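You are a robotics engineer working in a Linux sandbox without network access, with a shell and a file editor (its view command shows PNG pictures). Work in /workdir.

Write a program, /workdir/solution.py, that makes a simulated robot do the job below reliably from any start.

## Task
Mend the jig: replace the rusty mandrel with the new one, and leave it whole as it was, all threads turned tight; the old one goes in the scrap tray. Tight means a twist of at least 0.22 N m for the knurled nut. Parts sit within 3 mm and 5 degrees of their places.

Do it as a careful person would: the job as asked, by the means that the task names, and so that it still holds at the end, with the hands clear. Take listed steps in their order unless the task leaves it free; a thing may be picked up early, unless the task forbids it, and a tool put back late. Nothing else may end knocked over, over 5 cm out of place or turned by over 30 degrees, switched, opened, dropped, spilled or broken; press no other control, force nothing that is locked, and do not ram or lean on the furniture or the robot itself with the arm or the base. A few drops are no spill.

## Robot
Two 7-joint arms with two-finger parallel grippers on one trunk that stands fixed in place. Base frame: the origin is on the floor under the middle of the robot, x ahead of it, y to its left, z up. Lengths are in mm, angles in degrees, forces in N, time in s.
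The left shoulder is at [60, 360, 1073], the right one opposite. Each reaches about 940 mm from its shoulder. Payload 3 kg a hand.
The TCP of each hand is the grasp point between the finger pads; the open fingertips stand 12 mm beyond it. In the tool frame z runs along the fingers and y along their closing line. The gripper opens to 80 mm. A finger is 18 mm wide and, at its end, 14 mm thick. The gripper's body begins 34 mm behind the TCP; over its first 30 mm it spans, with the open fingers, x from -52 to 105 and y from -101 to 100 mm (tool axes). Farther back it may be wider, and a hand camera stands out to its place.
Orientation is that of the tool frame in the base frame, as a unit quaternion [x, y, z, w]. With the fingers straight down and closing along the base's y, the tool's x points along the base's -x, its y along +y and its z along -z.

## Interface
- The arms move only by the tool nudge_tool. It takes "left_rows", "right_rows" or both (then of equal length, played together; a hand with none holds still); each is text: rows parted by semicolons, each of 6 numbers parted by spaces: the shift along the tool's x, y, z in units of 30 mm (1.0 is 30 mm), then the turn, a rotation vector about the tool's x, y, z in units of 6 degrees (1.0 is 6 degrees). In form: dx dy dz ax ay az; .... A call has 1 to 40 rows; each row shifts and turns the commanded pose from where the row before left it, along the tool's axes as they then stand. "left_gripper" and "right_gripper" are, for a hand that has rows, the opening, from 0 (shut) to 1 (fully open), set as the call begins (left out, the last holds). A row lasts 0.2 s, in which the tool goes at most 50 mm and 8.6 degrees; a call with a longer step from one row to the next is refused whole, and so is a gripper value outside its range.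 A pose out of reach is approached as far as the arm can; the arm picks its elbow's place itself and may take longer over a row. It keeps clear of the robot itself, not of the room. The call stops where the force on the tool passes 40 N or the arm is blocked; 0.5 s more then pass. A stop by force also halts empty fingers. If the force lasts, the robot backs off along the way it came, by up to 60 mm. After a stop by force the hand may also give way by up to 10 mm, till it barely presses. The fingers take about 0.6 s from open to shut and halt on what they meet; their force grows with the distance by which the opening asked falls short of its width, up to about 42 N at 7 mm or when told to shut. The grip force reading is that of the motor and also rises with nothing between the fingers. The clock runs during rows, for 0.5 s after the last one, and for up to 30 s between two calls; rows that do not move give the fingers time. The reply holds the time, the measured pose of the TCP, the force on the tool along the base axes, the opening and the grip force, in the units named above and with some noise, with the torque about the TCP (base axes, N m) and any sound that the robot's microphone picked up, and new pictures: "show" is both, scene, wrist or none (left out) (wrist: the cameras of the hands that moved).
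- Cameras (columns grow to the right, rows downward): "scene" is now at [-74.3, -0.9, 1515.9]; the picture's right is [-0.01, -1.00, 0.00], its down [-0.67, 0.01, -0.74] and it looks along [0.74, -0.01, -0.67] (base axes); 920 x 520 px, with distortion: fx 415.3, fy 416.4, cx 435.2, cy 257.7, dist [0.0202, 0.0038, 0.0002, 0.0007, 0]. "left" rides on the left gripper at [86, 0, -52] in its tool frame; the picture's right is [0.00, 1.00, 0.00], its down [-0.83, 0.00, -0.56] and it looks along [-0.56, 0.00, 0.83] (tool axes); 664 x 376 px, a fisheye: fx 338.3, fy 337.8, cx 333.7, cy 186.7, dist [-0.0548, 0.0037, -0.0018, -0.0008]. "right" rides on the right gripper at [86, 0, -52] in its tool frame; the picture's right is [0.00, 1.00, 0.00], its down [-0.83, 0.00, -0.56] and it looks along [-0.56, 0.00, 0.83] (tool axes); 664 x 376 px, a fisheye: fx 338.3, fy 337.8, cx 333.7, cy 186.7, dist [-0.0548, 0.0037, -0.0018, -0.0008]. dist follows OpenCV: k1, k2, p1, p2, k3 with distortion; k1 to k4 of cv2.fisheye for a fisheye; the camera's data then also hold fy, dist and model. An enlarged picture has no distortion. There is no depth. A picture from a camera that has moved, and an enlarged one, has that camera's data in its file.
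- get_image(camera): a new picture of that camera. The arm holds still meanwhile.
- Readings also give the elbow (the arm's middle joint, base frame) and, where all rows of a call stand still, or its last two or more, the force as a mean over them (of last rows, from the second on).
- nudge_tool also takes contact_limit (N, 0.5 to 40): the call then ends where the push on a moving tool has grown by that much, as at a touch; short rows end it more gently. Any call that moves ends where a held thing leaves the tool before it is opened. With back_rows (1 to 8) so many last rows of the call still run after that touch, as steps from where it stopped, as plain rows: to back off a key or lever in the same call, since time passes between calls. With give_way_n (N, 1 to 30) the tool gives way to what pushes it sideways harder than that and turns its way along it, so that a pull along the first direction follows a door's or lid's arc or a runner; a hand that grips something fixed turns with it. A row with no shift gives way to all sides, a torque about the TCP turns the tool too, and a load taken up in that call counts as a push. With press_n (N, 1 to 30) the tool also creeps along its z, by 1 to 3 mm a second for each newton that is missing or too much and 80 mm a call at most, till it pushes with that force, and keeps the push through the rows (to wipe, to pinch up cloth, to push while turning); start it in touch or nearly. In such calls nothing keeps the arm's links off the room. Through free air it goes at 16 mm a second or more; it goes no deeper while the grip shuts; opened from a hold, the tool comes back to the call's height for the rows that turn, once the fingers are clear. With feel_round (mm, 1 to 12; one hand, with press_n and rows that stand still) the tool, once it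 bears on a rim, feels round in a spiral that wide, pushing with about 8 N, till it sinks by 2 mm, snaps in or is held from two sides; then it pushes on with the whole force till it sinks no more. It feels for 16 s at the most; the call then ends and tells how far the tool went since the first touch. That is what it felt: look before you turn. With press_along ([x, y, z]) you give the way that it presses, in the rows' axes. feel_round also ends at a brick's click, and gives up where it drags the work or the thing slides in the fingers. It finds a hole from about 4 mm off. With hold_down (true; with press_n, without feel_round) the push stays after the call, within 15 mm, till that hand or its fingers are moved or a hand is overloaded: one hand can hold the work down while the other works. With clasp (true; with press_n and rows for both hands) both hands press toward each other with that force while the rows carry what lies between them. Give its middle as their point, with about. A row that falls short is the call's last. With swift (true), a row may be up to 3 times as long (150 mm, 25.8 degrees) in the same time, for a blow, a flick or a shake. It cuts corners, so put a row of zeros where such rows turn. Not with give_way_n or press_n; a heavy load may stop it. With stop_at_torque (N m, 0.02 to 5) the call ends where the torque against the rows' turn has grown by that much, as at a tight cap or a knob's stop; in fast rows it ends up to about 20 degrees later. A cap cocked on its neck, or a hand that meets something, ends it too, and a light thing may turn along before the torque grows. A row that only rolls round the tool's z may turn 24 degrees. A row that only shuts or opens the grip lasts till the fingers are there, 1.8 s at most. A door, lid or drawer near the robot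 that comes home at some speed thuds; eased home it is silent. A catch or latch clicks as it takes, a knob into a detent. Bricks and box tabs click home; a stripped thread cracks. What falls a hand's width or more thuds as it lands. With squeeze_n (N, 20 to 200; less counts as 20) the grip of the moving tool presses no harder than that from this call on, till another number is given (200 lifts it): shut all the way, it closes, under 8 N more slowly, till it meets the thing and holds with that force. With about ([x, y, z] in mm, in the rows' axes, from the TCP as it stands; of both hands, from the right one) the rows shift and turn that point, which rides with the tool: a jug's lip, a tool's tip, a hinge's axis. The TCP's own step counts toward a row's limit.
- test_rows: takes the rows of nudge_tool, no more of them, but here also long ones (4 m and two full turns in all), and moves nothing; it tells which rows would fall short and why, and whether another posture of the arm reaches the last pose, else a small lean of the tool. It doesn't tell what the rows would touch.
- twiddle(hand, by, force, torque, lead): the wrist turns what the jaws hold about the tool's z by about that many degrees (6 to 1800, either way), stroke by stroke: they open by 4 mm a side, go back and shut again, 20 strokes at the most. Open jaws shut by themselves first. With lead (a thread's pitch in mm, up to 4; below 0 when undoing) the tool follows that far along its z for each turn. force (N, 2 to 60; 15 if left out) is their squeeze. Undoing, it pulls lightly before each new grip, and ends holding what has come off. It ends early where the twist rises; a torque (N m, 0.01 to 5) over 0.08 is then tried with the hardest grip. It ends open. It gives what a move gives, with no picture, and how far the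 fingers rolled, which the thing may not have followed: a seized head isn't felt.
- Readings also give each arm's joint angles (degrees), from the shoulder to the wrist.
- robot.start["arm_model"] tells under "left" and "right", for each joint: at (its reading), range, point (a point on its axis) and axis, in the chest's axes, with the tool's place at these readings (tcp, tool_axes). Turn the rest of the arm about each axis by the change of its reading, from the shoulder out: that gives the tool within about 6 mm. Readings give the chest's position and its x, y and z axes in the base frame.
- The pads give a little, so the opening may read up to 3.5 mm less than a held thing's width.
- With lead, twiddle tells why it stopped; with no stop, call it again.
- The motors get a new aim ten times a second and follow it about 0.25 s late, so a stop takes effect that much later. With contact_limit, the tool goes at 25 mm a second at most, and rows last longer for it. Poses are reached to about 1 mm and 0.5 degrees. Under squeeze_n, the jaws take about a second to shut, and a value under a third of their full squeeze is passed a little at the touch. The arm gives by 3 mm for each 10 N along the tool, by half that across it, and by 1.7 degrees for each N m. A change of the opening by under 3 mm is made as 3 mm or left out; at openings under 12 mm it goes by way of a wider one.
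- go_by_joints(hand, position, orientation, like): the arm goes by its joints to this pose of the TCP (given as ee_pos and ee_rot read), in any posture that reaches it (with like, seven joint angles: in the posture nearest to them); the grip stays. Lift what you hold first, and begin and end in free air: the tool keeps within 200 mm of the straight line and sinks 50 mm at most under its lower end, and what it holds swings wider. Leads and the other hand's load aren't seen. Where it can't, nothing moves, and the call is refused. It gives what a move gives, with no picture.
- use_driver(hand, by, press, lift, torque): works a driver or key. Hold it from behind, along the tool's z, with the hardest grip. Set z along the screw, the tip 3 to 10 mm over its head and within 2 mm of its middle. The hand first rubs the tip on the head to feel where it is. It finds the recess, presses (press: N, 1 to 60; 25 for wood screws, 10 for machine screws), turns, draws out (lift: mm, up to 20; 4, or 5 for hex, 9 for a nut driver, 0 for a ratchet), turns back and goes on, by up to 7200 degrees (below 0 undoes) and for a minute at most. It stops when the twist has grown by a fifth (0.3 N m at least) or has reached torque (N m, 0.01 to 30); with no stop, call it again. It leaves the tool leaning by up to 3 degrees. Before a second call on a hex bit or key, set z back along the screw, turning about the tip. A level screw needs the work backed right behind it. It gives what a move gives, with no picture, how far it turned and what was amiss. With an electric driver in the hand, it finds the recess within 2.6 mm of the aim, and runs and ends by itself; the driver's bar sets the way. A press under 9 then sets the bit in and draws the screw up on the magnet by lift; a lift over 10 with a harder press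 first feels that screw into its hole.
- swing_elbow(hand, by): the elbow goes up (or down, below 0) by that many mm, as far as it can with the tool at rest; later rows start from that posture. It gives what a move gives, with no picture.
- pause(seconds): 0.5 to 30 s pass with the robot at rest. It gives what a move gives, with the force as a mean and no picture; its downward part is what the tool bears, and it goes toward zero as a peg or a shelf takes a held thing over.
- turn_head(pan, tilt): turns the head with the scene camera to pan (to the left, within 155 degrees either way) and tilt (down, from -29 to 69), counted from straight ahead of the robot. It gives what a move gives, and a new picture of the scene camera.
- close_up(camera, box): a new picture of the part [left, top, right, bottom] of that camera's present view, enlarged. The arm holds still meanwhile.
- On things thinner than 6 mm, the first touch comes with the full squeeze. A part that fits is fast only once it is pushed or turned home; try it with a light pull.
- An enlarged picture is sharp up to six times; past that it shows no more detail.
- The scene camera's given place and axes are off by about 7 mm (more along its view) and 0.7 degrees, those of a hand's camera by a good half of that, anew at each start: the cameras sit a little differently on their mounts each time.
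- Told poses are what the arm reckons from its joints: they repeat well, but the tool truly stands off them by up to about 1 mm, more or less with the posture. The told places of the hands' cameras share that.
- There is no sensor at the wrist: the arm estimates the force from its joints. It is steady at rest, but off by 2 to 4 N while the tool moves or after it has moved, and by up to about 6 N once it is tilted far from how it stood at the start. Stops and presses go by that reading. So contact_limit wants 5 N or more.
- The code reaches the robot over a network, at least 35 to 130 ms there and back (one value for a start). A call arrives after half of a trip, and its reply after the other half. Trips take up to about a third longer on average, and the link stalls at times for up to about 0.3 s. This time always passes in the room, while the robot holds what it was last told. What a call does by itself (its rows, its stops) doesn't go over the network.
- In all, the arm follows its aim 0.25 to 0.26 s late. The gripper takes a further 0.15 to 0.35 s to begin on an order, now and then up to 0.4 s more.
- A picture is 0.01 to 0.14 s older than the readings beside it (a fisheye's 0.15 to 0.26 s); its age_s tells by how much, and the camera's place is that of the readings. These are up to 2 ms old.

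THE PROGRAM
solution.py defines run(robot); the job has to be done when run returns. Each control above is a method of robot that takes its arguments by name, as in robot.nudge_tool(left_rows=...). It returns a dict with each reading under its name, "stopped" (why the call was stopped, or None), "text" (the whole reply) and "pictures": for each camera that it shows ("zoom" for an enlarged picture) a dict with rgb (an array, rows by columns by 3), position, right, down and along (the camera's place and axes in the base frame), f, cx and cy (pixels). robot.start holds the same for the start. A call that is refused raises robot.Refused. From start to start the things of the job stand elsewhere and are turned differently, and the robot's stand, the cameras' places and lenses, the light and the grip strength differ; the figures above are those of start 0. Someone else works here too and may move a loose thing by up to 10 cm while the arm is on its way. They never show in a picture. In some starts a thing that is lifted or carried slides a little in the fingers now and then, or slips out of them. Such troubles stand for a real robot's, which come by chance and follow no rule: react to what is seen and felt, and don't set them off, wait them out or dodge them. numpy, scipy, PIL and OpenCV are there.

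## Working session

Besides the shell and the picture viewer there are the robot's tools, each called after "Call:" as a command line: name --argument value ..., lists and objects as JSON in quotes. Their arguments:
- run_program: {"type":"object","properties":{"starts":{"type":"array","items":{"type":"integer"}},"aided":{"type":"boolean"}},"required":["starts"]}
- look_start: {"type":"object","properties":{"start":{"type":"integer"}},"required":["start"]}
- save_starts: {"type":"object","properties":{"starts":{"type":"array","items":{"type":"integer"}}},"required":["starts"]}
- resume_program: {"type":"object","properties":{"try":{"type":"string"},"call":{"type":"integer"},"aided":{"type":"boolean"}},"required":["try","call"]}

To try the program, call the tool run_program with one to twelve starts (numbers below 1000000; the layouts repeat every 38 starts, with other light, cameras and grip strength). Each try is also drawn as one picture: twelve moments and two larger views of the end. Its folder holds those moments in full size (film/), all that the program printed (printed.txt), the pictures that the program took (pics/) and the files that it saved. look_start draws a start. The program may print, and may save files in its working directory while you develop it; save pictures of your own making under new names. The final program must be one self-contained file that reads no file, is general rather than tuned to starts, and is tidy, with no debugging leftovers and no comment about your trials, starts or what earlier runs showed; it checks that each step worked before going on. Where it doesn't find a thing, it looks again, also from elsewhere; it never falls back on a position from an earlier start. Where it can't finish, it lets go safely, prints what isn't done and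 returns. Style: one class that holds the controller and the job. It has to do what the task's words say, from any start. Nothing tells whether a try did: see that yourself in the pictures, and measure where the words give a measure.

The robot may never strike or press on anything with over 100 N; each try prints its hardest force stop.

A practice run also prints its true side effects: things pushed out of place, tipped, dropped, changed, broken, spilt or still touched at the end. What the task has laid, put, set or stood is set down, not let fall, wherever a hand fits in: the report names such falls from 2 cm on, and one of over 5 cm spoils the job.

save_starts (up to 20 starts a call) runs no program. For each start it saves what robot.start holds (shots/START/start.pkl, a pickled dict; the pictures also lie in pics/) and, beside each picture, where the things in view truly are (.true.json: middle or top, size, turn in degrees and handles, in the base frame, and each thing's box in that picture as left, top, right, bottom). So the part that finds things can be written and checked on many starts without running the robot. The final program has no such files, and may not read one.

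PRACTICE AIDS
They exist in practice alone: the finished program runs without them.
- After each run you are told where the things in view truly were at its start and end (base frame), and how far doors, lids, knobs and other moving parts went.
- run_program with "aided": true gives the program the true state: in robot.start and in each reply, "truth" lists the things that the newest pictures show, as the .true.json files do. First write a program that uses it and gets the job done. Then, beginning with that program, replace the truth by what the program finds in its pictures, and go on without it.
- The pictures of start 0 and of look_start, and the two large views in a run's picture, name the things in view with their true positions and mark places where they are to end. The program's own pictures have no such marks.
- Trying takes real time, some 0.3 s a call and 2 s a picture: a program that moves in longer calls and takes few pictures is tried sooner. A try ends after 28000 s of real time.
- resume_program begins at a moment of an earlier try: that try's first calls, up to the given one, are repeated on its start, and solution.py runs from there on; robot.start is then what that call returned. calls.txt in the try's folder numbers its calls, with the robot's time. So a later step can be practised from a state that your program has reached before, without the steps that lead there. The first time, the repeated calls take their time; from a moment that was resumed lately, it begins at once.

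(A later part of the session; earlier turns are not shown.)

```bash
cd /workdir && sed -n 400,760p src/d_job.py
```

```text
                    *[self.seat(name, -3) @ turned(yaw * Z) for yaw in range(25, 160, 8)]]
        if name == "nut":
            return [self.seat(name, THREAD_LENGTH)]
        seats = HOLDER_SEATS if name == "new" and "holder" in self.others() else []
        taken = "jig" in (self.carrier(other) for other in self.others(name, "rest", "nut"))
        return [self.places["holder"] @ seat for seat in seats] + [self.seat(name)] * (not taken)

    def vacant(self, name, place):
        """Whether a thing can be at a place: over the bench, and not inside something else."""
        riders = [rider for rider in self.places if self.carrier(rider) == name]
        solids = self.pieces(self.others("tray", name, *riders))
        return ((not self.bench or over_bench(self.bench, place[:3, 3]))
                and gap(solids, pose(), apply(place, SKINS[name])) > -4)

    def find(self, name, view, centre, half):
        """Searches a picture for a lost thing: in its niches, lying on something, or leaning."""
        def in_sight(place):
            dots = apply(place, SKINS[name][::5])
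            return np.mean(framed(view, project(view, dots)[0], 0)
                           & ~hidden(view.eye[:3, 3], dots, self.blockers(name))) > 0.3

        def possible(place):
            return (self.vacant(name, place) and in_sight(place)
                    and (name != "new" or looks_bright(view, place)))

        def raised(place):
            ray = view.eye[:3, 3] - place[:3, 3]
            heights = (0, 10, 20, 30) if name in PARTS else (0,)
            return next(filter(possible, (shifted(place, z * ray / ray[2]) for z in heights)), None)

        def tried(places, doubts, *terms):
            guesses = [(place, np.sqrt(doubt)) for doubt in doubts for place in places]
            return self.locate(view, name, guesses, *terms)

        def anywhere():
            stances = [turned(yaw * Z) @ stance for stance in STANCES[name]
                       for yaw in yaws_of(name, stance)]
            places = search(view, SHAPES[name], stances, centre, half, self.pieces(self.others()))
            last = [self.places[name]] if name in self.places else []
            return last + [place for place in map(raised, places) if place is not None][:6]

        if name in PARTS:
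            niches = list(filter(in_sight, self.niches(name)))
            found = (tried(niches, [doubt_of(1.5, 2, 1.5, 3)], 0.55) or tried(
                anywhere(), [doubt_of(7, 2, 1, 6), doubt_of(9, 9, 9, 6)], 0.66, possible))
        else:
            found = tried(anywhere(), [doubt_of(5, 0.7, 0.3, 3)], 0.68)
        if found:
            sway = apart(self.places[name], view.eye)[0] / 300
            self.doubts[name] += doubt_of(sway, 0.3, 0.1, sway / 3)
        return found

    def square(self, camera, centre, half):
        """An enlarged picture of a square of the bench, with its centre and half its side."""
        corners = itertools.product((-half, half), (-half, half), (0, 60))
        return self.view(camera, centre + np.array(list(corners))), centre, half

    def ground_under(self, name):
        return np.r_[self.places[name][:2, 3], self.bench_level()]

    def squares(self, name):
        """Pictures from one place after another: round where a thing was last, then all over."""
        middle = self.ground_under("jig") * (1, 0, 1)
        centres = [middle + y * Y for y in (0, -280, 280)]
        if name in self.places:
            centres.insert(0, self.ground_under(name))
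            yield self.square(self.active, centres[0], 90)
        else:
            yield self.first_view, middle, 480
        self.park(*SIDES)
        self.turn_head(0)
        for centre in centres:
            yield self.square("scene", centre, 180)
        for centre in centres:
            yield self.square(self.overlook(centre), centre, 180)

    def mistrust(self, name):
        """Counts the loose things round a part as lost, for they may have been shifted."""
        self.lost |= {other for other in self.others("jig")
                      if not self.holder_of(other) and not self.carrier(other)
                      and apart(self.places[other], self.places[name])[0] < 180}

    def find_lost(self):
        """Searches for the lost things. A loose part has to be seen a second time, from above."""
        for name in [name for name in NAMES if name in self.lost]:
            for square in self.squares(name):
                found = self.find(name, *square)
                if found and name in PARTS and self.carrier(name) in (None, "tray"):
                    centre = self.ground_under(name)
                    square = self.square(self.overlook(centre), centre, 90)
                    self.lost.add(name)
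                    self.find(name, *square)
                if name not in self.lost:
                    break
        if self.lost:
            raise Trouble("can't find the " + " and the ".join(NAMES[name] for name in self.lost))

    def survey(self):
        """Finds the jig from afar and from near, and corrects the scene camera by it."""
        whole, stances = SHAPES["whole"], [turned(yaw * Z) for yaw in yaws_of("jig", pose())]
        self.park(*SIDES)
        for pan in (0, 30, -30):
            view = self.overview(pan)
            guesses = search(view, whole, stances, 750 * heading(pan) + BENCH_HEIGHT * Z, 500)
            errors = np.sqrt(doubt_of(5, 8, 0.2, 3))
            fits = [match(view, whole, guess, errors) for guess in guesses[:6]]
            found = max(fits, key=lambda found: found.score, default=None)
            if found and found.quality > 0.5:
                break
        else:
            raise Trouble("can't find the jig")
        self.places, self.doubts = {"whole": found.place}, {"whole": doubt_of(12, 12, 0.1, 2)}
        self.lost = set()
        self.look(self.overlook(found.place[:3, 3], self.hands[0]), "whole")
        jig = self.places["whole"]
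        self.first_view = self.calibrate("scene", view, whole, jig, (7, 0.5))
        self.places = {"jig": jig, **{name: jig @ STACK[name] for name in STACK}}
        self.doubts = {name: doubt_of(0.5, 0.5, 0.2, 0.4) for name in self.places}
        self.lost = {"holder", "tray", "new"}

    def map_bench(self):
        centre = self.ground_under("jig") * (1, 0, 1)
        self.bench = bench_map(self.first_view, centre, self.pieces(self.others()))
        self.hands.sort(key=lambda hand: SIDES[hand] * self.within("jig", self.places["new"])[1, 3])

    # Planning. A goal is a pair of a cost and a part's pose.

    def seats(self, name):
        if name == "rest":
            return [(0, self.seat(name)), (40, self.seat(name) @ turned(180 * Z))]
        rises = (THREAD_LENGTH, 12, 18, 24) if name == "nut" else (0,)
        return [(rise - rises[0], self.seat(name, rise) @ turned(yaw * Z))
                for rise in rises for yaw in range(0, 360, 5)]

    def tray_places(self):
        return [((abs(along) + abs(yaw)) / 2,
                 self.places["tray"] @ pose((along, 0, TRAY_FLOOR), turn((end + yaw) * Z)) @ LYING)
                for end in (0, 180) for yaw in (0, -8, 8, -16, 16) for along in (0, -14, 14)]

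    def spots(self, name, stance, bias, roomy=45):
        """Free places on the bench, the near ones first. A bias adds to the cost of points."""
        taken = self.pieces(self.others(name)) + placed(WORKING_ROOM, self.places["jig"])
        here = self.places[name][:3, 3]
        return free_places(self.bench, taken, name, stance, lambda points: (
            bias(points) + 0.05 * np.linalg.norm(points - here, axis=1)), roomy)

    def reaches(self, points):
        """How far each arm has to reach out for points."""
        return np.array([np.linalg.norm((points - arm.shoulder)[:, :2], axis=1)
                         for arm in self.arms.values()])

    def bench_places(self, name):
        """Where to lay a part. Ground that both arms reach is kept for passing a mandrel on."""
        def bias(points):
            reach = self.reaches(points).max(axis=0)
            if name == "rest" and not self.tight:
                return 0.3 * np.maximum(0, 800 - reach)
            return 30 + 0.6 * np.maximum(0, reach - 730)

        return [(cost + extra, place) for extra, stance in PARTS[name].laid
                for cost, place in self.spots(name, stance, bias, 90 if name == "nut" else 45)]

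    def crowding(self, hand, tools):
        """The cost of a wrist on the other arm's side, or near a hand that waits with a part."""
        costs = 0.15 * np.maximum(0, -SIDES[hand] * (tools @ pose(-250 * Z))[:, 1, 3])
        spine = np.outer(range(-300, 1, 75), Z)
        points = np.array([apply(tool, spine) for tool in tools])[:, :, None]
        for other in self.holds.keys() - {hand}:
            distances = np.linalg.norm(points - apply(self.tool(other), spine), axis=-1)
            costs += np.interp(distances.min(axis=(1, 2)), (100, 150), (80, 0))
        return costs

    def choose(self, hand, joints, tools, costs, body, obstacles, detour, probes=()):
        """Of some poses for a hand, the one that is cheap, easy to reach and has room, if any.

        After setbacks the choice is varied, and a little less room will do.
        """
        costs = costs + self.crowding(hand, tools)
        costs += self.random.normal(0, 3 * self.setbacks, len(costs))
        far = np.linalg.norm(tools[:, :3, 3] - self.arms[hand].shoulder, axis=1) > 1000
        low = lowest(body, tools) < np.minimum(lowest(body[:2], tools), self.bench_level() + 3) - 1
        costs[far | low] = np.inf
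        order = np.argsort(costs)[:np.isfinite(costs).sum()]
        if not len(order):
            return None
        reached, ease = postures(self.arms[hand], joints, tools[order], detour, probes)
        scores, best = ease - costs[order], None
        for k in np.argsort(-scores)[:np.isfinite(scores).sum()]:
            if best and scores[k] + 24 <= best.score:
                break
            room = gap(body, tools[order[k]], obstacles)
            score = scores[k] + np.interp(room, (-8, 8, 15, 17), (-34, 14, 14, 24))
            if room > max(1 - self.setbacks, -1) and (not best or score > best.score):
                best = Choice(score, order[k], tools[order[k]], reached[k])
        return best

    def plan_put(self, hand, name, place, grip, joints, goals):
        """The best goal for a part that a hand holds at a place, if it reaches one."""
        if not goals:
            return None
        costs, places = map(np.array, zip(*goals))
        turns = np.degrees(Rotation.from_matrix(places[:, :3, :3] @ place[:3, :3].T).magnitude())
        obstacles = self.obstacles(name)
        if name != "old":
            obstacles = np.vstack([obstacles, apply(self.places["tray"], FULL_TRAY)])
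        return self.choose(hand, joints, over_ground(name, places, grip)[0], costs + 0.1 * turns,
                           swept_hand(round(PARTS[name].widths[1]) + 7), obstacles, 30)

    def plan_held(self, name, goals):
        hand = self.holder_of(name)
        return self.plan_put(hand, name, self.places[name], self.holds[hand].grip,
                             self.joints(hand), goals)

    def plan_pick(self, name, goals, hands):
        """The best hand and grip with which to bring a part to one of the goals, if any."""
        frames, obstacles, best = np.array(alike(name, self.places[name])), self.obstacles(), None
        for (k, hand), (cost, grip) in itertools.product(enumerate(hands), PARTS[name].grips):
            tools, lifts = over_ground(name, frames, grip)
            costs = np.where(lifts < 9, 3 * lifts + 10 * k + cost, np.inf)
            pick = self.choose(hand, self.joints(hand), tools, costs,
                               swept_hand(PARTS[name].opening), obstacles, 3)
            if not pick or best and pick.score + 49 < best.score:
                continue
            frame = frames[pick.index]
            taken = np.linalg.inv(frame) @ pick.tool
            put = self.plan_put(hand, name, frame, taken, pick.joints, goals)
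            if put and (not best or pick.score + put.score > best.score):
                best = Pick(pick.score + put.score, hand, frame, grip, pick.joints)
        return best

    # Handling parts.

    def inspect(self, hand, name, tool, joints):
        """Looks at a part from a distance, with the hand already turned as for the grip."""
        mount, middle = self.mounts[hand], self.places[name][:3, 3]
        options = list(itertools.product((230, 290), (0, 12, -12, -22)))
        tools = [pose(middle, tool[:3, :3]) @ pose(-apply(mount, distance * turn(up * X) @ Z))
                 for distance, up in options]
        choice = self.choose(hand, joints, np.array(tools), 2.0 * np.arange(len(tools)),
                             placed(hand_shape(60), pose(10 * Z)), self.obstacles(), np.inf)
        if choice:
            self.make_way(hand)
            self.travel(hand, choice.tool, choice.joints)
            self.look(hand, name)

    def face(self, hand, name, grip, joints):
        """Brings the open hand in front of a part, looking again till the part's pose is sure."""
        def front():
            return over_ground(name, self.places[name], grip)[0] @ pose(-STANDOFF * Z)

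        self.make_way(hand)
        self.spread(hand, PARTS[name].opening)
        self.travel(hand, front(), joints)
        for _ in range(3):
            self.look(hand, name)
            change = apart(self.aims[hand], front())[0]
            if change > 20:
                break
            self.move(hand, front())
            if change < 5:
                return
        raise Trouble(f"the {NAMES[name]} lies otherwise than it seemed")

    def grasp(self, hand, name, tool):
        """Comes in along the fingers and shuts them."""
        if not self.feel(hand, tool, 3, 8, 4):
            self.mistrust(name)
            raise Trouble(f"something is in the way of the grip on the {NAMES[name]}")
        self.spread(hand, 0)
        low, high = PARTS[name].widths
        if not low < self.width(hand) < high:
            self.doubts[name] += doubt_of(4, 3, 3, 4)
            raise Trouble(f"the fingers missed the {NAMES[name]}")

    def hold(self, hand, name, grip):
        """Notes a part as held, and lifts it out."""
        self.holds[hand] = Hold(name, self.width(hand), grip, grip)
        self.lift_clear(hand)

    def back_off(self, hand):
        """Opens the fingers a little and draws them back."""
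        self.spread(hand, self.width(hand) + 11)
        self.play(hand, line(self.aims[hand], self.aims[hand] @ pose(-STANDOFF * Z), 9))

    def release(self, hand, place):
        """Lets go of a part that should come to rest at a place, and sees where it did."""
        name = self.holds.pop(hand).name
        self.places[name] = place
        self.fallen.discard(name)
        loose = doubt_of(4, 3, 10, 3) if name == "nut" else doubt_of(3, 2, 2, 3)
        self.doubts[name] = doubt_of(0.3, 1, 0.4, 0.3) if self.carrier(name) == "jig" else loose
        self.back_off(hand)
        self.look(hand, name)

    def way_out(self, name):
        """The free shift over the bench that gives a part the most room within easy reach."""
        place, obstacles, best = self.places[name], self.obstacles(name), (-np.inf, None)
        least = min(0, gap(SHAPES[name], place, obstacles)) - 1
        for way in map(heading, range(0, 360, 15)):
            for length in range(10, 130, 10):
                moved = shifted(place, length * way)
                room = gap(SHAPES[name], moved, obstacles)
                if room < least or not over_bench(self.bench, moved[:3, 3] + 70 * way):
                    break
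                score = room - max(0, self.reaches(moved[None, :3, 3]).min() - 700) - length / 10
                if length > 30 and score > best[0]:
                    best = score, length * way
        return best[1]

    def drag_clear(self, name):
        """Drags a part that can't be gripped where it lies, under the shut fingertips."""
        place, size, way = self.places[name], np.ptp(SKINS[name], axis=0), self.way_out(name)
        length, obstacles = place[:3, size.argmax()] * size.max(), self.obstacles(name)
        options = list(itertools.product((0, 0.3, -0.3), (90, 72, 55), range(0, 360, 15)))
        tools = np.array([pose(place[:3, 3] + share * length + 20 * Z, pointing(azimuth, dip))
                          for share, dip, azimuth in options])
        costs = np.array([50 * abs(share) + (90 - dip) / 3 for share, dip, _ in options])
        shifts = [] if way is None else [way, way / 2]
        for shift, hand in itertools.product(shifts, self.free_hands()):
            passed = np.vstack([obstacles - share * shift for share in np.linspace(0, 1, 5)])
            choice = self.choose(hand, self.joints(hand), tools, costs, swept_hand(0), passed, 3,
                                 [pose(shift)])
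            if choice:
                self.make_way(hand)
                self.spread(hand, 0)
                self.travel(hand, shifted(choice.tool, 20 * Z), choice.joints)
                self.play(hand, line(self.aims[hand], shifted(choice.tool, -15 * Z), 2),
                          contact_limit=5)
                self.play(hand, line(self.tool(hand), shifted(self.tool(hand), shift), 4),
                          press_n=8, press_along=self.downward(hand))
                self.move(hand, shifted(self.tool(hand), STANDOFF * Z))
                return

    def empty_hands(self):
        for hold in list(self.holds.values()):
            self.lay(hold.name, lambda: [])

    def pick_for(self, name, goals, hands):
        """A grip for one of the goals, or else for the bench. Failing both, it prepares a retry."""
        pick = (self.plan_pick(name, goals(), hands)
                or self.plan_pick(name, self.bench_places(name), hands))
        if pick:
            return pick
        if self.setbacks > 1:
            self.empty_hands()
        if self.setbacks and not self.carrier(name):
            self.drag_clear(name)
        self.mistrust(name)
        self.lost.add(name)
        raise Trouble(f"no hand can take the {NAMES[name]}")

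    def fetch(self, name, goals):
        """Gets a part into a hand, which then has the room to itself, and tells which it is."""
        if not self.holder_of(name):
            pick = self.pick_for(name, goals, self.free_hands())
            self.places[name] = pick.place
            self.inspect(pick.hand, name, pick.place @ pick.grip, pick.joints)
            _, hand, self.places[name], grip, joints = self.pick_for(name, goals, [pick.hand])
            self.face(hand, name, grip, joints)
            tool = over_ground(name, self.places[name], grip)[0]
            self.grasp(hand, name, tool)
```

```bash
cd /workdir && sed -n 760,1090p src/d_job.py
```

```text
            self.grasp(hand, name, tool)
            self.hold(hand, name, self.within(name, tool))
        self.make_way(self.holder_of(name))
        return self.holder_of(name)

    def lay(self, name, goals):
        """Sets a part down at one of the goals, or else on a free spot of the bench."""
        def plan():
            for options in (goals, lambda: self.bench_places(name)):
                places = options()
                if put := self.plan_held(name, places):
                    return put, places[put.index][1]
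            return None

        hand = self.fetch(name, goals)
        first = plan()
        if not first:
            self.holds[hand] = self.holds[hand]._replace(grip=self.holds[hand].first)
            raise Trouble(f"there is no place to lay the {NAMES[name]}")
        put, place = first
        self.travel(hand, shifted(put.tool, 50 * Z), put.joints)
        self.look(hand, *(("tray", name) if self.in_tray(place) else (name,)))
        put, place = plan() or first
        self.travel(hand, shifted(put.tool, 20 * Z), put.joints)
        if not self.feel(hand, shifted(put.tool, -5 * Z), 1.5, 7, 9):
            raise Trouble(f"something is in the way of the {NAMES[name]}")
        self.release(hand, place)

    def present(self, name, heights):
        """Brings a part over its seat and lowers it by stages, looking and correcting at each.

        Gives the hand and the seat in the jig's frame. If the grip won't do for the seat, the
        part is laid down to be taken anew.
        """
        hand, goals = self.fetch(name, lambda: self.seats(name)), self.seats(name)
        put = self.plan_held(name, goals)
        if not put:
            self.lay(name, lambda: [])
            raise Trouble(f"the {NAMES[name]} needs another grip")
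        seat = self.within("jig", goals[put.index][1])
        self.travel(hand, self.aim(hand, seat, heights[0]), put.joints)
        for height in heights[1:]:
            self.look(hand, "jig", name)
            above = self.within("jig", self.places[name])[2, 3] - seat[2, 3]
            self.move(hand, shifted(self.aim(hand, seat, 0), above * Z))
            if not self.feel(hand, self.aim(hand, seat, height), 5, 7, 4):
                raise Trouble(f"the {NAMES[name]} caught on the way to its seat")
        return hand, seat

    def aim(self, hand, seat, height):
        """The tool's pose that holds its part at a height over a seat in the jig."""
        return self.places["jig"] @ pose(height * Z) @ seat @ self.holds[hand].grip

    # Turning the nut. The posts and the mandrel leave the hand only a short stroke, so the nut
    # is loosened and tightened in the grip, and run along its thread with the fingertips.

    def nut_grip(self, azimuth):
        rise = np.clip(self.rise("nut"), 0, THREAD_LENGTH)
        return self.seat("nut", rise) @ turned(azimuth * Z) @ NUT_GRIP

    def fingertips(self, azimuth, press, left):
        """The pose in which the shut fingertips press so far into the nut's side."""
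        return (self.seat("nut") @ turned(azimuth * Z)
                @ pose((press - NUT_TOUCH, left, 0), pointing(0, 20)))

    def face_nut(self):
        """Brings a hand in front of the nut, from the side with the most room to turn it."""
        azimuths, back = np.arange(-42, 28, 2), np.linalg.inv(self.nut_grip(0))
        grips = [back @ self.nut_grip(azimuth) for azimuth in (STROKE / 2, STROKE)]
        rolls = [back @ self.fingertips(0, press, left) for press in (3, -4) for left in (-16, 16)]
        opening = PARTS["nut"].opening
        body = sum([placed(hand_shape(opening), place) for place in grips]
                   + [placed(hand_shape(5), place) for place in rolls], swept_hand(opening))
        tools = np.array([self.nut_grip(azimuth) for azimuth in azimuths])
        obstacles = self.obstacles("nut", *filter(self.seated, ("old", "new")))
        for hand in self.free_hands():
            choice = self.choose(hand, self.joints(hand), tools, 0.2 * abs(azimuths + STROKE / 2),
                                 body, obstacles, 3, [self.nut_grip(STROKE) @ back])
            if choice:
                azimuth = azimuths[choice.index]
                self.places["nut"] = self.seat("nut", self.rise("nut")) @ turned(azimuth * Z)
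                self.inspect(hand, "nut", choice.tool, choice.joints)
                self.face(hand, "nut", NUT_GRIP, choice.joints)
                return hand, azimuth
        raise Trouble("no hand has room to turn the nut")

    def strokes(self, hand, azimuth, sense, count):
        """Turns the nut in the grip: anticlockwise from above for sense 1."""
        arc = [self.nut_grip(azimuth + by) for by in np.linspace(0, STROKE, 9)]
        self.spread(hand, PARTS["nut"].opening)
        if not self.feel(hand, arc[0], 3, 8, 4):
            raise Trouble("something is in the way of the grip on the nut")
        for _ in range(count):
            self.play(hand, line(self.aims[hand], arc[::sense][0], 12, 4))
            self.spread(hand, 0)
            self.play(hand, arc[::sense][1:])
            self.spread(hand, PARTS["nut"].opening)
        self.play(hand, line(self.aims[hand], arc[0], 12, 4))
        self.move(hand, arc[0] @ pose(-STANDOFF * Z))

    def roll(self, hand, azimuth, sense, count):
        """Feels for the nut with the fingertips and rolls it, by about 65 degrees each time."""
        self.spread(hand, 0)
        self.move(hand, self.fingertips(azimuth, -6, 0))
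        self.play(hand, [self.fingertips(azimuth, press, 0) for press in (-2, 1, 4, 6, 6)])
        touch = offset(self.fingertips(azimuth, 0, 0), self.tool(hand))[0] @ heading(azimuth)
        self.move(hand, self.fingertips(azimuth, touch - 4, 0))
        cycle = [self.fingertips(azimuth, touch + press, sense * left) for press, left in (
            (-4, 14), (3.5, 14), (3.5, 14), (3.5, 7), (3.5, -4), (3.5, -14), (-4, -14), (-4, 0))]
        if self.play(hand, cycle * count):
            self.play(hand, [self.aims[hand] @ pose(-8 * Z)])
        self.move(hand, self.nut_grip(azimuth) @ pose(-STANDOFF * Z))
        self.lift_elbow(hand)

    def resists(self, hand, azimuth, enough):
        """Whether the nut stands a drag along its knurl that is well over the torque asked.

        The drag is taken up with the trailing fingertip, where a loose nut rolls most freely.
        """
        self.spread(hand, 0)
        self.move(hand, self.fingertips(azimuth, -5, 5))
        self.call("pause", seconds=0.5)
        free, press = np.array(self.state[f"{hand}_contact_force"]), 8
        for left in np.r_[5, 5:31:2.5]:
            goal = self.fingertips(azimuth, press, left)
            self.play(hand, line(self.aims[hand], goal, 2) + [goal] * 2)
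            force = free - self.state[f"{hand}_contact_force"]
            push, drag = force @ heading(azimuth), force @ heading(azimuth + 90)
            slid = left + offset(goal, self.tool(hand))[0] @ heading(azimuth + 90)
            if drag > enough or slid > 14:
                break
            press += np.clip((29 - push) / 4, -3, 3)
        self.play(hand, line(self.aims[hand], self.tool(hand) @ pose(-8 * Z), 5))
        self.move(hand, self.nut_grip(azimuth) @ pose(-STANDOFF * Z))
        return drag > enough

    def gauge_nut(self, hand):
        """How far the nut stands above its seat now."""
        self.spread(hand, PARTS["nut"].opening)
        self.doubts["nut"] = doubt_of(0.1, 3, 0.3, 0.1)
        self.look(hand, "nut")
        return self.rise("nut")

    # The steps of the job.

    def take_nut_off(self):
        """Takes the nut off, and has the hand wait with it low over a free spot of the bench."""
        if self.carrier("nut") == "jig":
            self.unscrew_nut()
        hand = self.fetch("nut", lambda: self.seats("nut"))

        def bias(points):
            outward = SIDES[hand] * points[:, 1] - WAITING_Y
            return np.interp(outward, (0, 80), (15, 0), np.inf)

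        wait = self.plan_held("nut", self.spots("nut", pose(SEATS["nut"] * Z), bias))
        if wait:
            self.travel(hand, wait.tool, wait.joints)
        else:
            self.lay("nut", lambda: [])

    def unscrew_nut(self):
        hand, azimuth = self.face_nut()
        for _ in range(6):
            left = np.clip(THREAD_LENGTH - self.rise("nut"), 0, THREAD_LENGTH)
            if left > 3:
                self.strokes(hand, azimuth, 1, 1)
            self.roll(hand, azimuth, 1, round(3.5 * left) + 3)
            if self.gauge_nut(hand) > THREAD_LENGTH - 2:
                self.grasp(hand, "nut", self.nut_grip(azimuth))
                if self.feel(hand, shifted(self.tool(hand), 10 * Z), 2, 10, 4):
                    self.hold(hand, "nut", NUT_GRIP)
                    return
                self.back_off(hand)
        raise Trouble("the nut does not come off")

    def lay_old_aside(self):
        """Lays the rusty mandrel in the tray, or on the bench till a hand is free to do that."""
        self.lay("old", lambda: self.tray_places() + self.bench_places("old"))

    def fit_mandrel(self):
        hand, seat = self.present("new", (58, 25))
        for hop in HOPS:
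            self.look(hand, "jig", "new")
            self.move(hand, shifted(self.aim(hand, seat, 22), hop))
            if self.feel(hand, shifted(self.aim(hand, seat, -2), hop), 1.5, 6, 10):
                self.look(hand, "jig", "new")
                foot = apply(self.within("jig", self.places["new"]), -66 * Z)
                if np.hypot(*foot[:2]) < 9:
                    self.release(hand, self.places["jig"] @ seat)
                    return
            self.move(hand, self.aim(hand, seat, 25))
        raise Trouble("the new mandrel does not go into the jig")

    def check_nut_face(self, hand):
        """Sees whether the held nut is upside down, for only its underside has a wide recess."""
        view = self.view(hand, apply(self.places["nut"], SKINS["nut"]))
        self.locate_held(view, hand)
        errors = np.sqrt(doubt_of(0.3, 0.3, 0.3, 0.1))
        if match(view, RECESS, self.places["nut"], errors, self.blockers()).quality > 0.8:
            hold = self.holds[hand]
            self.holds[hand] = hold._replace(grip=FLIP @ hold.grip, first=FLIP @ hold.first)
            self.mind_hold(hand)

    def put_nut_on(self):
        self.check_nut_face(self.fetch("nut", lambda: self.seats("nut")))
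        hand, seat = self.present("nut", (130, 25))
        self.look(hand, "jig", "nut")
        self.move(hand, self.aim(hand, seat, 20))
        if not self.feel(hand, self.aim(hand, seat, -2), 1.5, 6, 12):
            raise Trouble("the nut does not slide down the mandrel")
        self.release(hand, self.seat("nut", THREAD_LENGTH) @ pose(rotation=seat[:3, :3]))

    def tighten_nut(self):
        hand, azimuth = self.face_nut()
        for _ in range(5):
            left = np.clip(self.rise("nut"), 0, THREAD_LENGTH)
            self.roll(hand, azimuth, -1, round(3.5 * left) + 4)
            if self.gauge_nut(hand) < 2:
                self.strokes(hand, azimuth, -1, 3)
                self.tight = self.resists(hand, azimuth, max(TIGHT_DRAG - self.setbacks, 14))
                if self.tight:
                    return
        raise Trouble("the nut does not come tight")

    def put_rest_back(self):
        hand, seat = self.present("rest", (115, 22))
        for _ in range(3):
            self.look(hand, "jig", "rest")
            self.move(hand, self.aim(hand, seat, 18))
            self.play(hand, [self.aims[hand]] * 2, press_n=10, feel_round=4,
                      press_along=self.downward(hand))
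            if self.rise("rest") < 5:
                self.release(hand, self.places["jig"] @ seat)
                return
            self.move(hand, self.aim(hand, seat, 22))
        raise Trouble("the paper rest does not go onto its pins")

    def check(self):
        """Takes the hands away and sees from afar that the parts are where they belong."""
        self.park(*SIDES)
        view, errors = self.overview(0), np.sqrt(doubt_of(2, 1, 1, 1))
        for name in ("rest", "new", "old"):
            if not self.locate(view, name, [(self.places[name], errors)], 0.35):
                self.lost.add(name)
        self.checked = not self.lost

    # The job.

    def recover(self):
        """Frees the hand that was at work, unless it holds a part, and lets all come to rest."""
        hand = self.active
        if hand not in self.holds and self.tool(hand)[2, 3] < self.bench_level() + 130:
            back = self.tool(hand) @ pose(-STANDOFF * Z)
            if gap(hand_shape(round(self.width(hand)) + 11), back, self.obstacles()) > 1:
                self.back_off(hand)
            else:
                self.spread(hand, self.width(hand) + 11)
        self.call("pause", seconds=2)

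    def attempt(self, action):
        """Runs an action, and tells whether it got through."""
        try:
            action()
            return True
        except (Trouble, self.robot.Refused) as trouble:
            print(f"{self.state['time_s']:.0f} s: {trouble}")
            return False

    def steps(self):
        """The steps in order: words, whether it is done, what does it, whether the rest need it."""
        return [
            ("find the jig", lambda: self.first_view, self.survey, True),
            ("find all the things", lambda: not self.lost, self.find_lost, self.lost != {"old"}),
            ("map the bench", lambda: self.bench, self.map_bench, True),
            ("lay the paper rest aside", lambda: self.tight or not self.in_way("rest"),
             lambda: self.lay("rest", lambda: self.bench_places("rest")), True),
            ("take the nut off", lambda: self.seated("new") or self.nut_aside(),
             self.take_nut_off, True),
            ("take the rusty mandrel out", lambda: self.tight or not self.in_way("old"),
             self.lay_old_aside, True),
            ("keep the rusty mandrel within reach",
             lambda: self.seated("new") or self.within_reach("old"), self.lay_old_aside, False),
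            ("fit the new mandrel", lambda: self.seated("new"), self.fit_mandrel, True),
            ("put the nut on", lambda: self.carrier("nut") == "jig", self.put_nut_on, True),
            ("tighten the nut", lambda: self.tight, self.tighten_nut, True),
            ("lay the rusty mandrel in the scrap tray",
             lambda: self.carrier("old") == "tray" and "old" not in self.fallen,
             lambda: self.lay("old", self.tray_places), False),
            ("put the paper rest back", lambda: self.seated("rest"), self.put_rest_back, True),
            ("check the result", lambda: self.checked, self.check, True),
        ]

    def mend(self):
        """Does the first step that is open, again and again, so that a mishap is made good."""
        failures, given_up = Counter(), []
        while True:
            due = (step for step in self.steps() if step[0] not in given_up and not step[1]())
            words, done, action, vital = next(due, (None,) * 4)
            if not words:
                break
            self.setbacks = failures[words]
            if not self.attempt(action):
                self.attempt(self.recover)
            elif done():
                continue
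            failures[words] += 1
            if failures[words] == ATTEMPTS:
                given_up.append(words)
                if vital:
                    break
        for _ in range(3):
            self.attempt(self.empty_hands)
            self.setbacks += 1
        self.attempt(lambda: self.park(*SIDES))
        if given_up:
            print("Not done, and what depends on it: " + "; ".join(given_up) + ".")
        else:
            print("The jig is mended, and the rusty mandrel lies in the scrap tray.")


def run(robot):
    Mender(robot).mend()
```

```bash
cd /workdir && cat src/a_geometry.py
```

```text
"""Mends the rolling jig: the rusty mandrel goes in the scrap tray, the new one in its place.

Things are found by fitting their outlines to the pictures. Grips, free places on the bench and
ways are chosen with models of the arms and hands. Lengths are in mm and angles in degrees; a
pose is a 4 x 4 matrix in the base frame.
"""
import functools
import itertools
from collections import Counter, namedtuple

import cv2
import numpy as np
from scipy.ndimage import maximum_filter1d
from scipy.spatial import ConvexHull
from scipy.spatial.transform import Rotation

# ---------------------------------------------------------------------------------- geometry

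X, Y, Z = np.eye(3)


def unit(vector):
    return np.asarray(vector, float) / np.linalg.norm(vector)


def turn(vector):
    """The rotation matrix of a rotation vector."""
    return cv2.Rodrigues(np.radians(np.asarray(vector, float)))[0]


def turn_vector(rotation):
    return Rotation.from_matrix(rotation).as_rotvec(degrees=True)


def pose(position=(0, 0, 0), rotation=np.eye(3)):
    result = np.eye(4)
    result[:3, :3], result[:3, 3] = rotation, position
    return result


def turned(vector):
    return pose(rotation=turn(vector))


def apply(place, points):
    return np.asarray(points, float) @ place[:3, :3].T + place[:3, 3]


def shifted(place, shift, by=(0, 0, 0)):
    """The pose, shifted and turned about its own origin, both along the base axes."""
    return pose(place[:3, 3] + shift, turn(by) @ place[:3, :3])


def offset(start, end):
    """The shift and the turn that lead from one pose to another."""
    return end[:3, 3] - start[:3, 3], turn_vector(end[:3, :3] @ start[:3, :3].T)


def apart(start, end):
    """The distance and the angle between two poses."""
    return np.linalg.norm(offset(start, end), axis=1)


def nearest(places, place):
    return min(places, key=lambda other: apart(place, other)[1])


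def heading(azimuth):
    return turn(azimuth * Z) @ X


def level(place):
    """The pose without its tilt."""
    return pose(place[:3, 3], turn(np.degrees(np.arctan2(place[1, 0], place[0, 0])) * Z))


def pointing(azimuth, dip):
    """Tool axes with the fingers dipped along a heading and the camera on top or ahead."""
    return turn(azimuth * Z) @ turn(dip * Y) @ np.column_stack([Z, -Y, X])


def line(start, end, mm, degrees=8.0):
    """Poses that lead evenly from one pose to another, without the first."""
    shift, by = offset(start, end)
    count = int(np.ceil(max(np.linalg.norm(shift) / mm, np.linalg.norm(by) / degrees, 1)))
    return [shifted(start, shift * k / count, by * k / count) for k in range(1, count + 1)]


def through(corners, mm, degrees=8.0):
    return [place for a, b in zip(corners, corners[1:]) for place in line(a, b, mm, degrees)]


def rows_of(way):
    """The text of the rows that lead from the first pose through the others."""
    steps = [np.linalg.inv(a) @ b for a, b in zip(way, way[1:])]
    rows = [np.r_[step[:3, 3] / 30, turn_vector(step[:3, :3]) / 6] for step in steps]
    return ";".join(" ".join(f"{value:.5f}" for value in row) for row in rows)


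def doubt_of(mm, height, tilt, yaw):
    """The covariance of a shift and a turn."""
    return np.diag(np.square([mm, mm, height, tilt, tilt, yaw]))


def moves_about(pivot, axes, place):
    """How unit shifts along axes, and turns about them at a pivot, move a pose: a column each."""
    swing = np.radians(np.cross(axes.T, place[:3, 3] - pivot).T)
    return np.block([[axes, swing], [0 * axes, axes]])


# ------------------------------------------------------------------------------------ shapes

# A shape is a list of convex pieces. A hue weighs a picture's channels so that the piece stands
# out; steel has none, and any edge counts for it.
Piece = namedtuple("Piece", "points planes hue")
GREEN, RED, RUST = (-1.6, 1.6, 0, 0), (1, -1, 0, 0), (-0.7, 0.7, -0.7, -1.1)
WOOD, BRASS, STEEL = (1.2, 0, -1.2, 0), (0.4, 0.4, -0.8, 0), (0, 0, 0, 0)
BLACK, WHITE, SLATE = (-0.4, -0.4, -0.4, 0), (0.4, 0.4, 0.4, 0), (-0.4, -0.4, -0.4, -0.8)


def piece(hue, points):
    points = np.unique(np.round(points, 4), axis=0)
    return Piece(points, np.unique(ConvexHull(points).equations.round(5), axis=0), hue)


def box(hue, x, y, z):
    return piece(hue, list(itertools.product(x, y, z)))


def lathe(hue, *profile, y=0.0):
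    """A round piece about z, from pairs of height and radius."""
    ring = np.array([heading(azimuth) for azimuth in range(0, 360, 12)])
    return piece(hue, np.vstack([ring * radius + (0, y, z) for z, radius in profile]))


def slab(hue, length, width, corner, *profile):
    """A block with round corners, from pairs of height and how far its side stands back there."""
    points = []
    for quarter, signs in enumerate([(1, 1, 0), (-1, 1, 0), (-1, -1, 0), (1, -1, 0)]):
        centre = np.multiply(signs, (length / 2 - corner, width / 2 - corner, 0))
        points += [centre + (corner - back) * heading(90 * quarter + azimuth) + z * Z
                   for azimuth in (0, 30, 60, 90) for z, back in profile]
    return piece(hue, points)


def placed(shape, place):
    """The pieces of a shape, moved to a pose."""
    back = np.linalg.inv(place)
    return [Piece(apply(place, part.points), part.planes @ back, part.hue) for part in shape]


def skin(shape):
    """Points all over a shape's surface, at most 6 mm apart."""
    points = []
    for part in shape:
        limits = zip(part.points.min(axis=0), part.points.max(axis=0))
        ticks = [np.linspace(a, b, 2 * int(np.ceil((b - a) / 12)) + 1) for a, b in limits]
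        grid = np.stack(np.meshgrid(*ticks), -1).reshape(-1, 3)
        depth = (grid @ part.planes[:, :3].T + part.planes[:, 3]).max(axis=1)
        points += [grid[(depth < 0.5) & (depth > -4)], part.points[::3]]
    return np.vstack(points)


def lowest(shape, places):
    """The height of a shape's lowest point at one pose or at many."""
    points = np.vstack([part.points for part in shape])
    return (places[..., 2, :3] @ points.T).min(axis=-1) + places[..., 2, 3]


def gap(shape, place, points):
    """How far the points stay from a shape at a pose, counted up to 30."""
    local, least = apply(np.linalg.inv(place), points), 30.0

    def within(corners):
        inside = (local > corners.min(axis=0) - least) & (local < corners.max(axis=0) + least)
        return local[inside.all(axis=1)]

    local = within(np.vstack([part.points for part in shape]))
    for part in shape:
        depths = within(part.points) @ part.planes[:, :3].T + part.planes[:, 3]
        least = depths.max(axis=1).min(initial=least)
    return least


def mandrel(hue):
    taper = zip(np.linspace(-43.7, 63.2, 7), np.linspace(6.8, 1.8, 7))
    return [lathe(hue, *taper, (66, 1.1)), lathe(hue, (-48, 9), (-43.7, 9)),
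            lathe(hue, (-66, 5), (-48, 5))]


PALM = piece(WHITE, [(side * x, y, z) for side in (1, -1) for y in (-102, 102)
                     for x, z in ((22, -34), (32, -55), (32, -103))])


def fingers(width, sides):
    """The slanted parts of the fingers, between the pads and the gripper's body."""
    return [piece(WHITE, [(x, side * (width / 2 + y), z) for x in sides
                          for y, z in ((7, -6), (17, -6), (14, -34), (31, -34))])
            for side in (1, -1)]


@functools.cache
def hand_shape(width):
    """The pads, then the fingers, the gripper's body, the wrist and the camera on its stalk."""
    cube = [box(BLACK, *[(-13.7, 13.7)] * 3)]
    return [*[box(BLACK, (-9, 9), side * (width / 2 + np.array([0, 14])), (-7, 12))
              for side in (1, -1)],
            *fingers(width, (-10, 10)), PALM, box(BLACK, (-52, -30), (-18, 18), (-68, -34)),
            lathe(WHITE, (-230, 50), (-103, 50)),
            piece(BLACK, [(x, y, z + dz) for x, z in ((25, -97), (78, -62))
                          for y in (-10, 10) for dz in (-12, 12)]),
            *placed(cube, pose((86, 0, -52), turn(-34 * Y)))]


def swept_hand(width):
    """The room that a hand needs to come or leave along its fingers."""
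    return [part for back in (0, 0.5, 1)
            for part in placed(hand_shape(width), pose(-back * STANDOFF * Z))]


def pad_marks(width):
    """The dark pads and their white shells, in the tool frame."""
    return [box(hue, x, side * (width / 2 + np.array(y)), (-6.3, 9.6)) for side in (1, -1)
            for hue, x, y in [(BLACK, (-7, 9.3), (-0.2, 9.5)), (WHITE, (8.3, 9.3), (9.5, 14.5))]]


def finger_cover(width, thickness):
    """What the fingers hide, with the pads counted up to that thickness."""
    return [box(BLACK, (-12, 11), side * (width / 2 + np.array([-1.5, thickness])), (-6, 11))
            for side in (1, -1)] + fingers(width, (-12, 11)) + [PALM]


# The jig, the holder and the tray have their origins on the bench, the parts in their middles.
# The jig's x points away from the robot and its y along the row of posts.
SHAPES = {
    "jig": [slab(GREEN, 84.3, 150, 3.7, (0, 3.6), (1, 1), (3.6, 0), (16.4, 0), (19, 1), (20, 3.6)),
            lathe(STEEL, (20, 14), (29.5, 14)), lathe(STEEL, (29.5, 9.9), (42.2, 9.9)),
            *[lathe(STEEL, (20, 6.5), (56, 6.5), y=y) for y in (-54, 54)],
            *[lathe(STEEL, (56, 3.45), (71, 3.45), (72, 2.45), y=y) for y in (-54, 54)]],
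    "holder": [box(WOOD, (-60, 60), (-35, 35), (0, 30))],
    "tray": [slab(RED, 190.3, 100.3, 8.2, (0, 2), (28, 0))],
    "rest": [box(SLATE, (-20, 20), (-64, 64), (-6, 6))],
    "nut": [lathe(BRASS, (-8, 17.7), (8, 17.7))],
    "old": mandrel(RUST),
    "new": mandrel(STEEL),
}
SEATS = {"rest": 62, "nut": 44, "old": 90, "new": 90}    # the heights of the parts' middles
STACK = {name: pose(SEATS[name] * Z) for name in ("rest", "nut", "old")}
SHAPES["whole"] = sum((placed(SHAPES[name], STACK[name]) for name in STACK), SHAPES["jig"])
SKINS = {name: skin(shape) for name, shape in SHAPES.items()}
FULL_TRAY = SKINS["tray"]
SKINS["tray"] = FULL_TRAY[(np.abs(FULL_TRAY[:, :2]) > (88, 44)).any(axis=1) | (FULL_TRAY[:, 2] < 1)]
NAMES = {"whole": "jig", "jig": "jig", "holder": "mandrel holder", "tray": "scrap tray",
         "rest": "paper rest", "nut": "knurled nut", "old": "rusty mandrel", "new": "new mandrel"}
BENCH_HEIGHT = 720
STANDOFF = 45
WORKING_ROOM = [box(STEEL, (-130, 50), (-70, 70), (0, 300))]
HOLDER_SEATS = [pose((x, 0, 78)) for x in (-30, 30)]
TRAY_FLOOR = 4
THREAD_LENGTH = 6
RECESS = [lathe(STEEL, (8.2, 11.3), (8.4, 11.3))]    # the rim that shows on an upturned nut

LYING = pose(6 * Z, turn(93.85 * Y))
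STANCES = {"jig": [pose()], "holder": [pose()], "tray": [pose()], "rest": [pose(6 * Z)],
           "nut": [pose(8 * Z), pose(17.7 * Z, turn(90 * Y))],
           "old": [LYING, pose(66 * Z)], "new": [LYING, pose(66 * Z)]}


def yaws_of(name, stance):
    """The turns in which to search for a thing in a stance."""
    if name not in ("nut", "old", "new"):
        return range(-90, 90, 5)
    return range(0, 360, 5) if abs(stance[2, 2]) < 0.5 else [0]


def grip_at(point, azimuth, dip):
    """The tool's pose with the middle of the pads at a point."""
    return pose(point, pointing(azimuth, dip)) @ pose(-3 * Z)


# widths: what the fingers read on the part. laid: the poses in which it can be set on the bench.
# grips: poses of the tool in its frame. Both come with costs, the best first.
Part = namedtuple("Part", "opening widths laid grips")
MANDREL = Part(30, (2.5, 15), [(0, LYING)],
               [(0, grip_at((0, 0, 8), 0, 5)), (6, grip_at((0, 0, 8), 0, 16)),
                (12, grip_at((0, 0, -18), 0, 6)),
                (18, grip_at((0, 0, -18), 0, -4) @ turned(180 * Z))])
NUT_GRIP = grip_at((-2, 0, 3), 0, 20)
FLIP = turned(180 * X)
# A nut that is set down tilted settles on its face or on its edge, from where it can be righted.
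NUT_LAID = [(cost, pose(height * Z, turn(tilt * Y))) for cost, height, tilt in (
    (0, 8, 0), (10, 15, 25), (50, 19, 104), (56, 19.4, 109), (110, 8, 180))]
PARTS = {
    "rest": Part(50, (35, 43), [(0, pose(6 * Z))],
                 [(cost, turned(end * Z) @ grip_at(point, 90, dip)) for cost, point, dip in (
                     (0, (0, 47, 6.7), 112), (6, (0, 0, 5), 90), (12, (0, 45, 5), 90))
                  for end in (0, 180)]),
    "nut": Part(43, (30, 38), NUT_LAID,
                [(cost, face @ grip) for face in (pose(), FLIP) for cost, grip in (
                    (0, NUT_GRIP), (6, grip_at((-1, 0, 7), 0, 46)),
                    (12, grip_at((0, 0, 7), 0, 85)))]),
    "old": MANDREL,
    "new": MANDREL,
}
TAPER = 10.7     # mm along a mandrel for each mm of its width


def alike(name, place):
    """The poses in which a part is the same. A round one that lies has its x downward."""
    if name == "rest":
        return [place]
    axis = place[:3, 2]
    across = unit(np.cross(axis, X if abs(axis[2]) > 0.8 else -Z))
    frame = pose(place[:3, 3], np.column_stack([np.cross(across, axis), across, axis]))
    return [frame @ turned(roll * Z) for roll in range(0, 360, 5)]


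def over_ground(name, places, grip):
    """The tool's poses for a grip, raised where the fingertips would come lower than the part."""
    tools = places @ grip
    depths = lowest(SHAPES[name], places) - lowest(hand_shape(PARTS[name].opening)[:2], tools)
    lifts = np.maximum(0, depths + 1.2)
    tools[..., 2, 3] += lifts
    return tools, lifts
```

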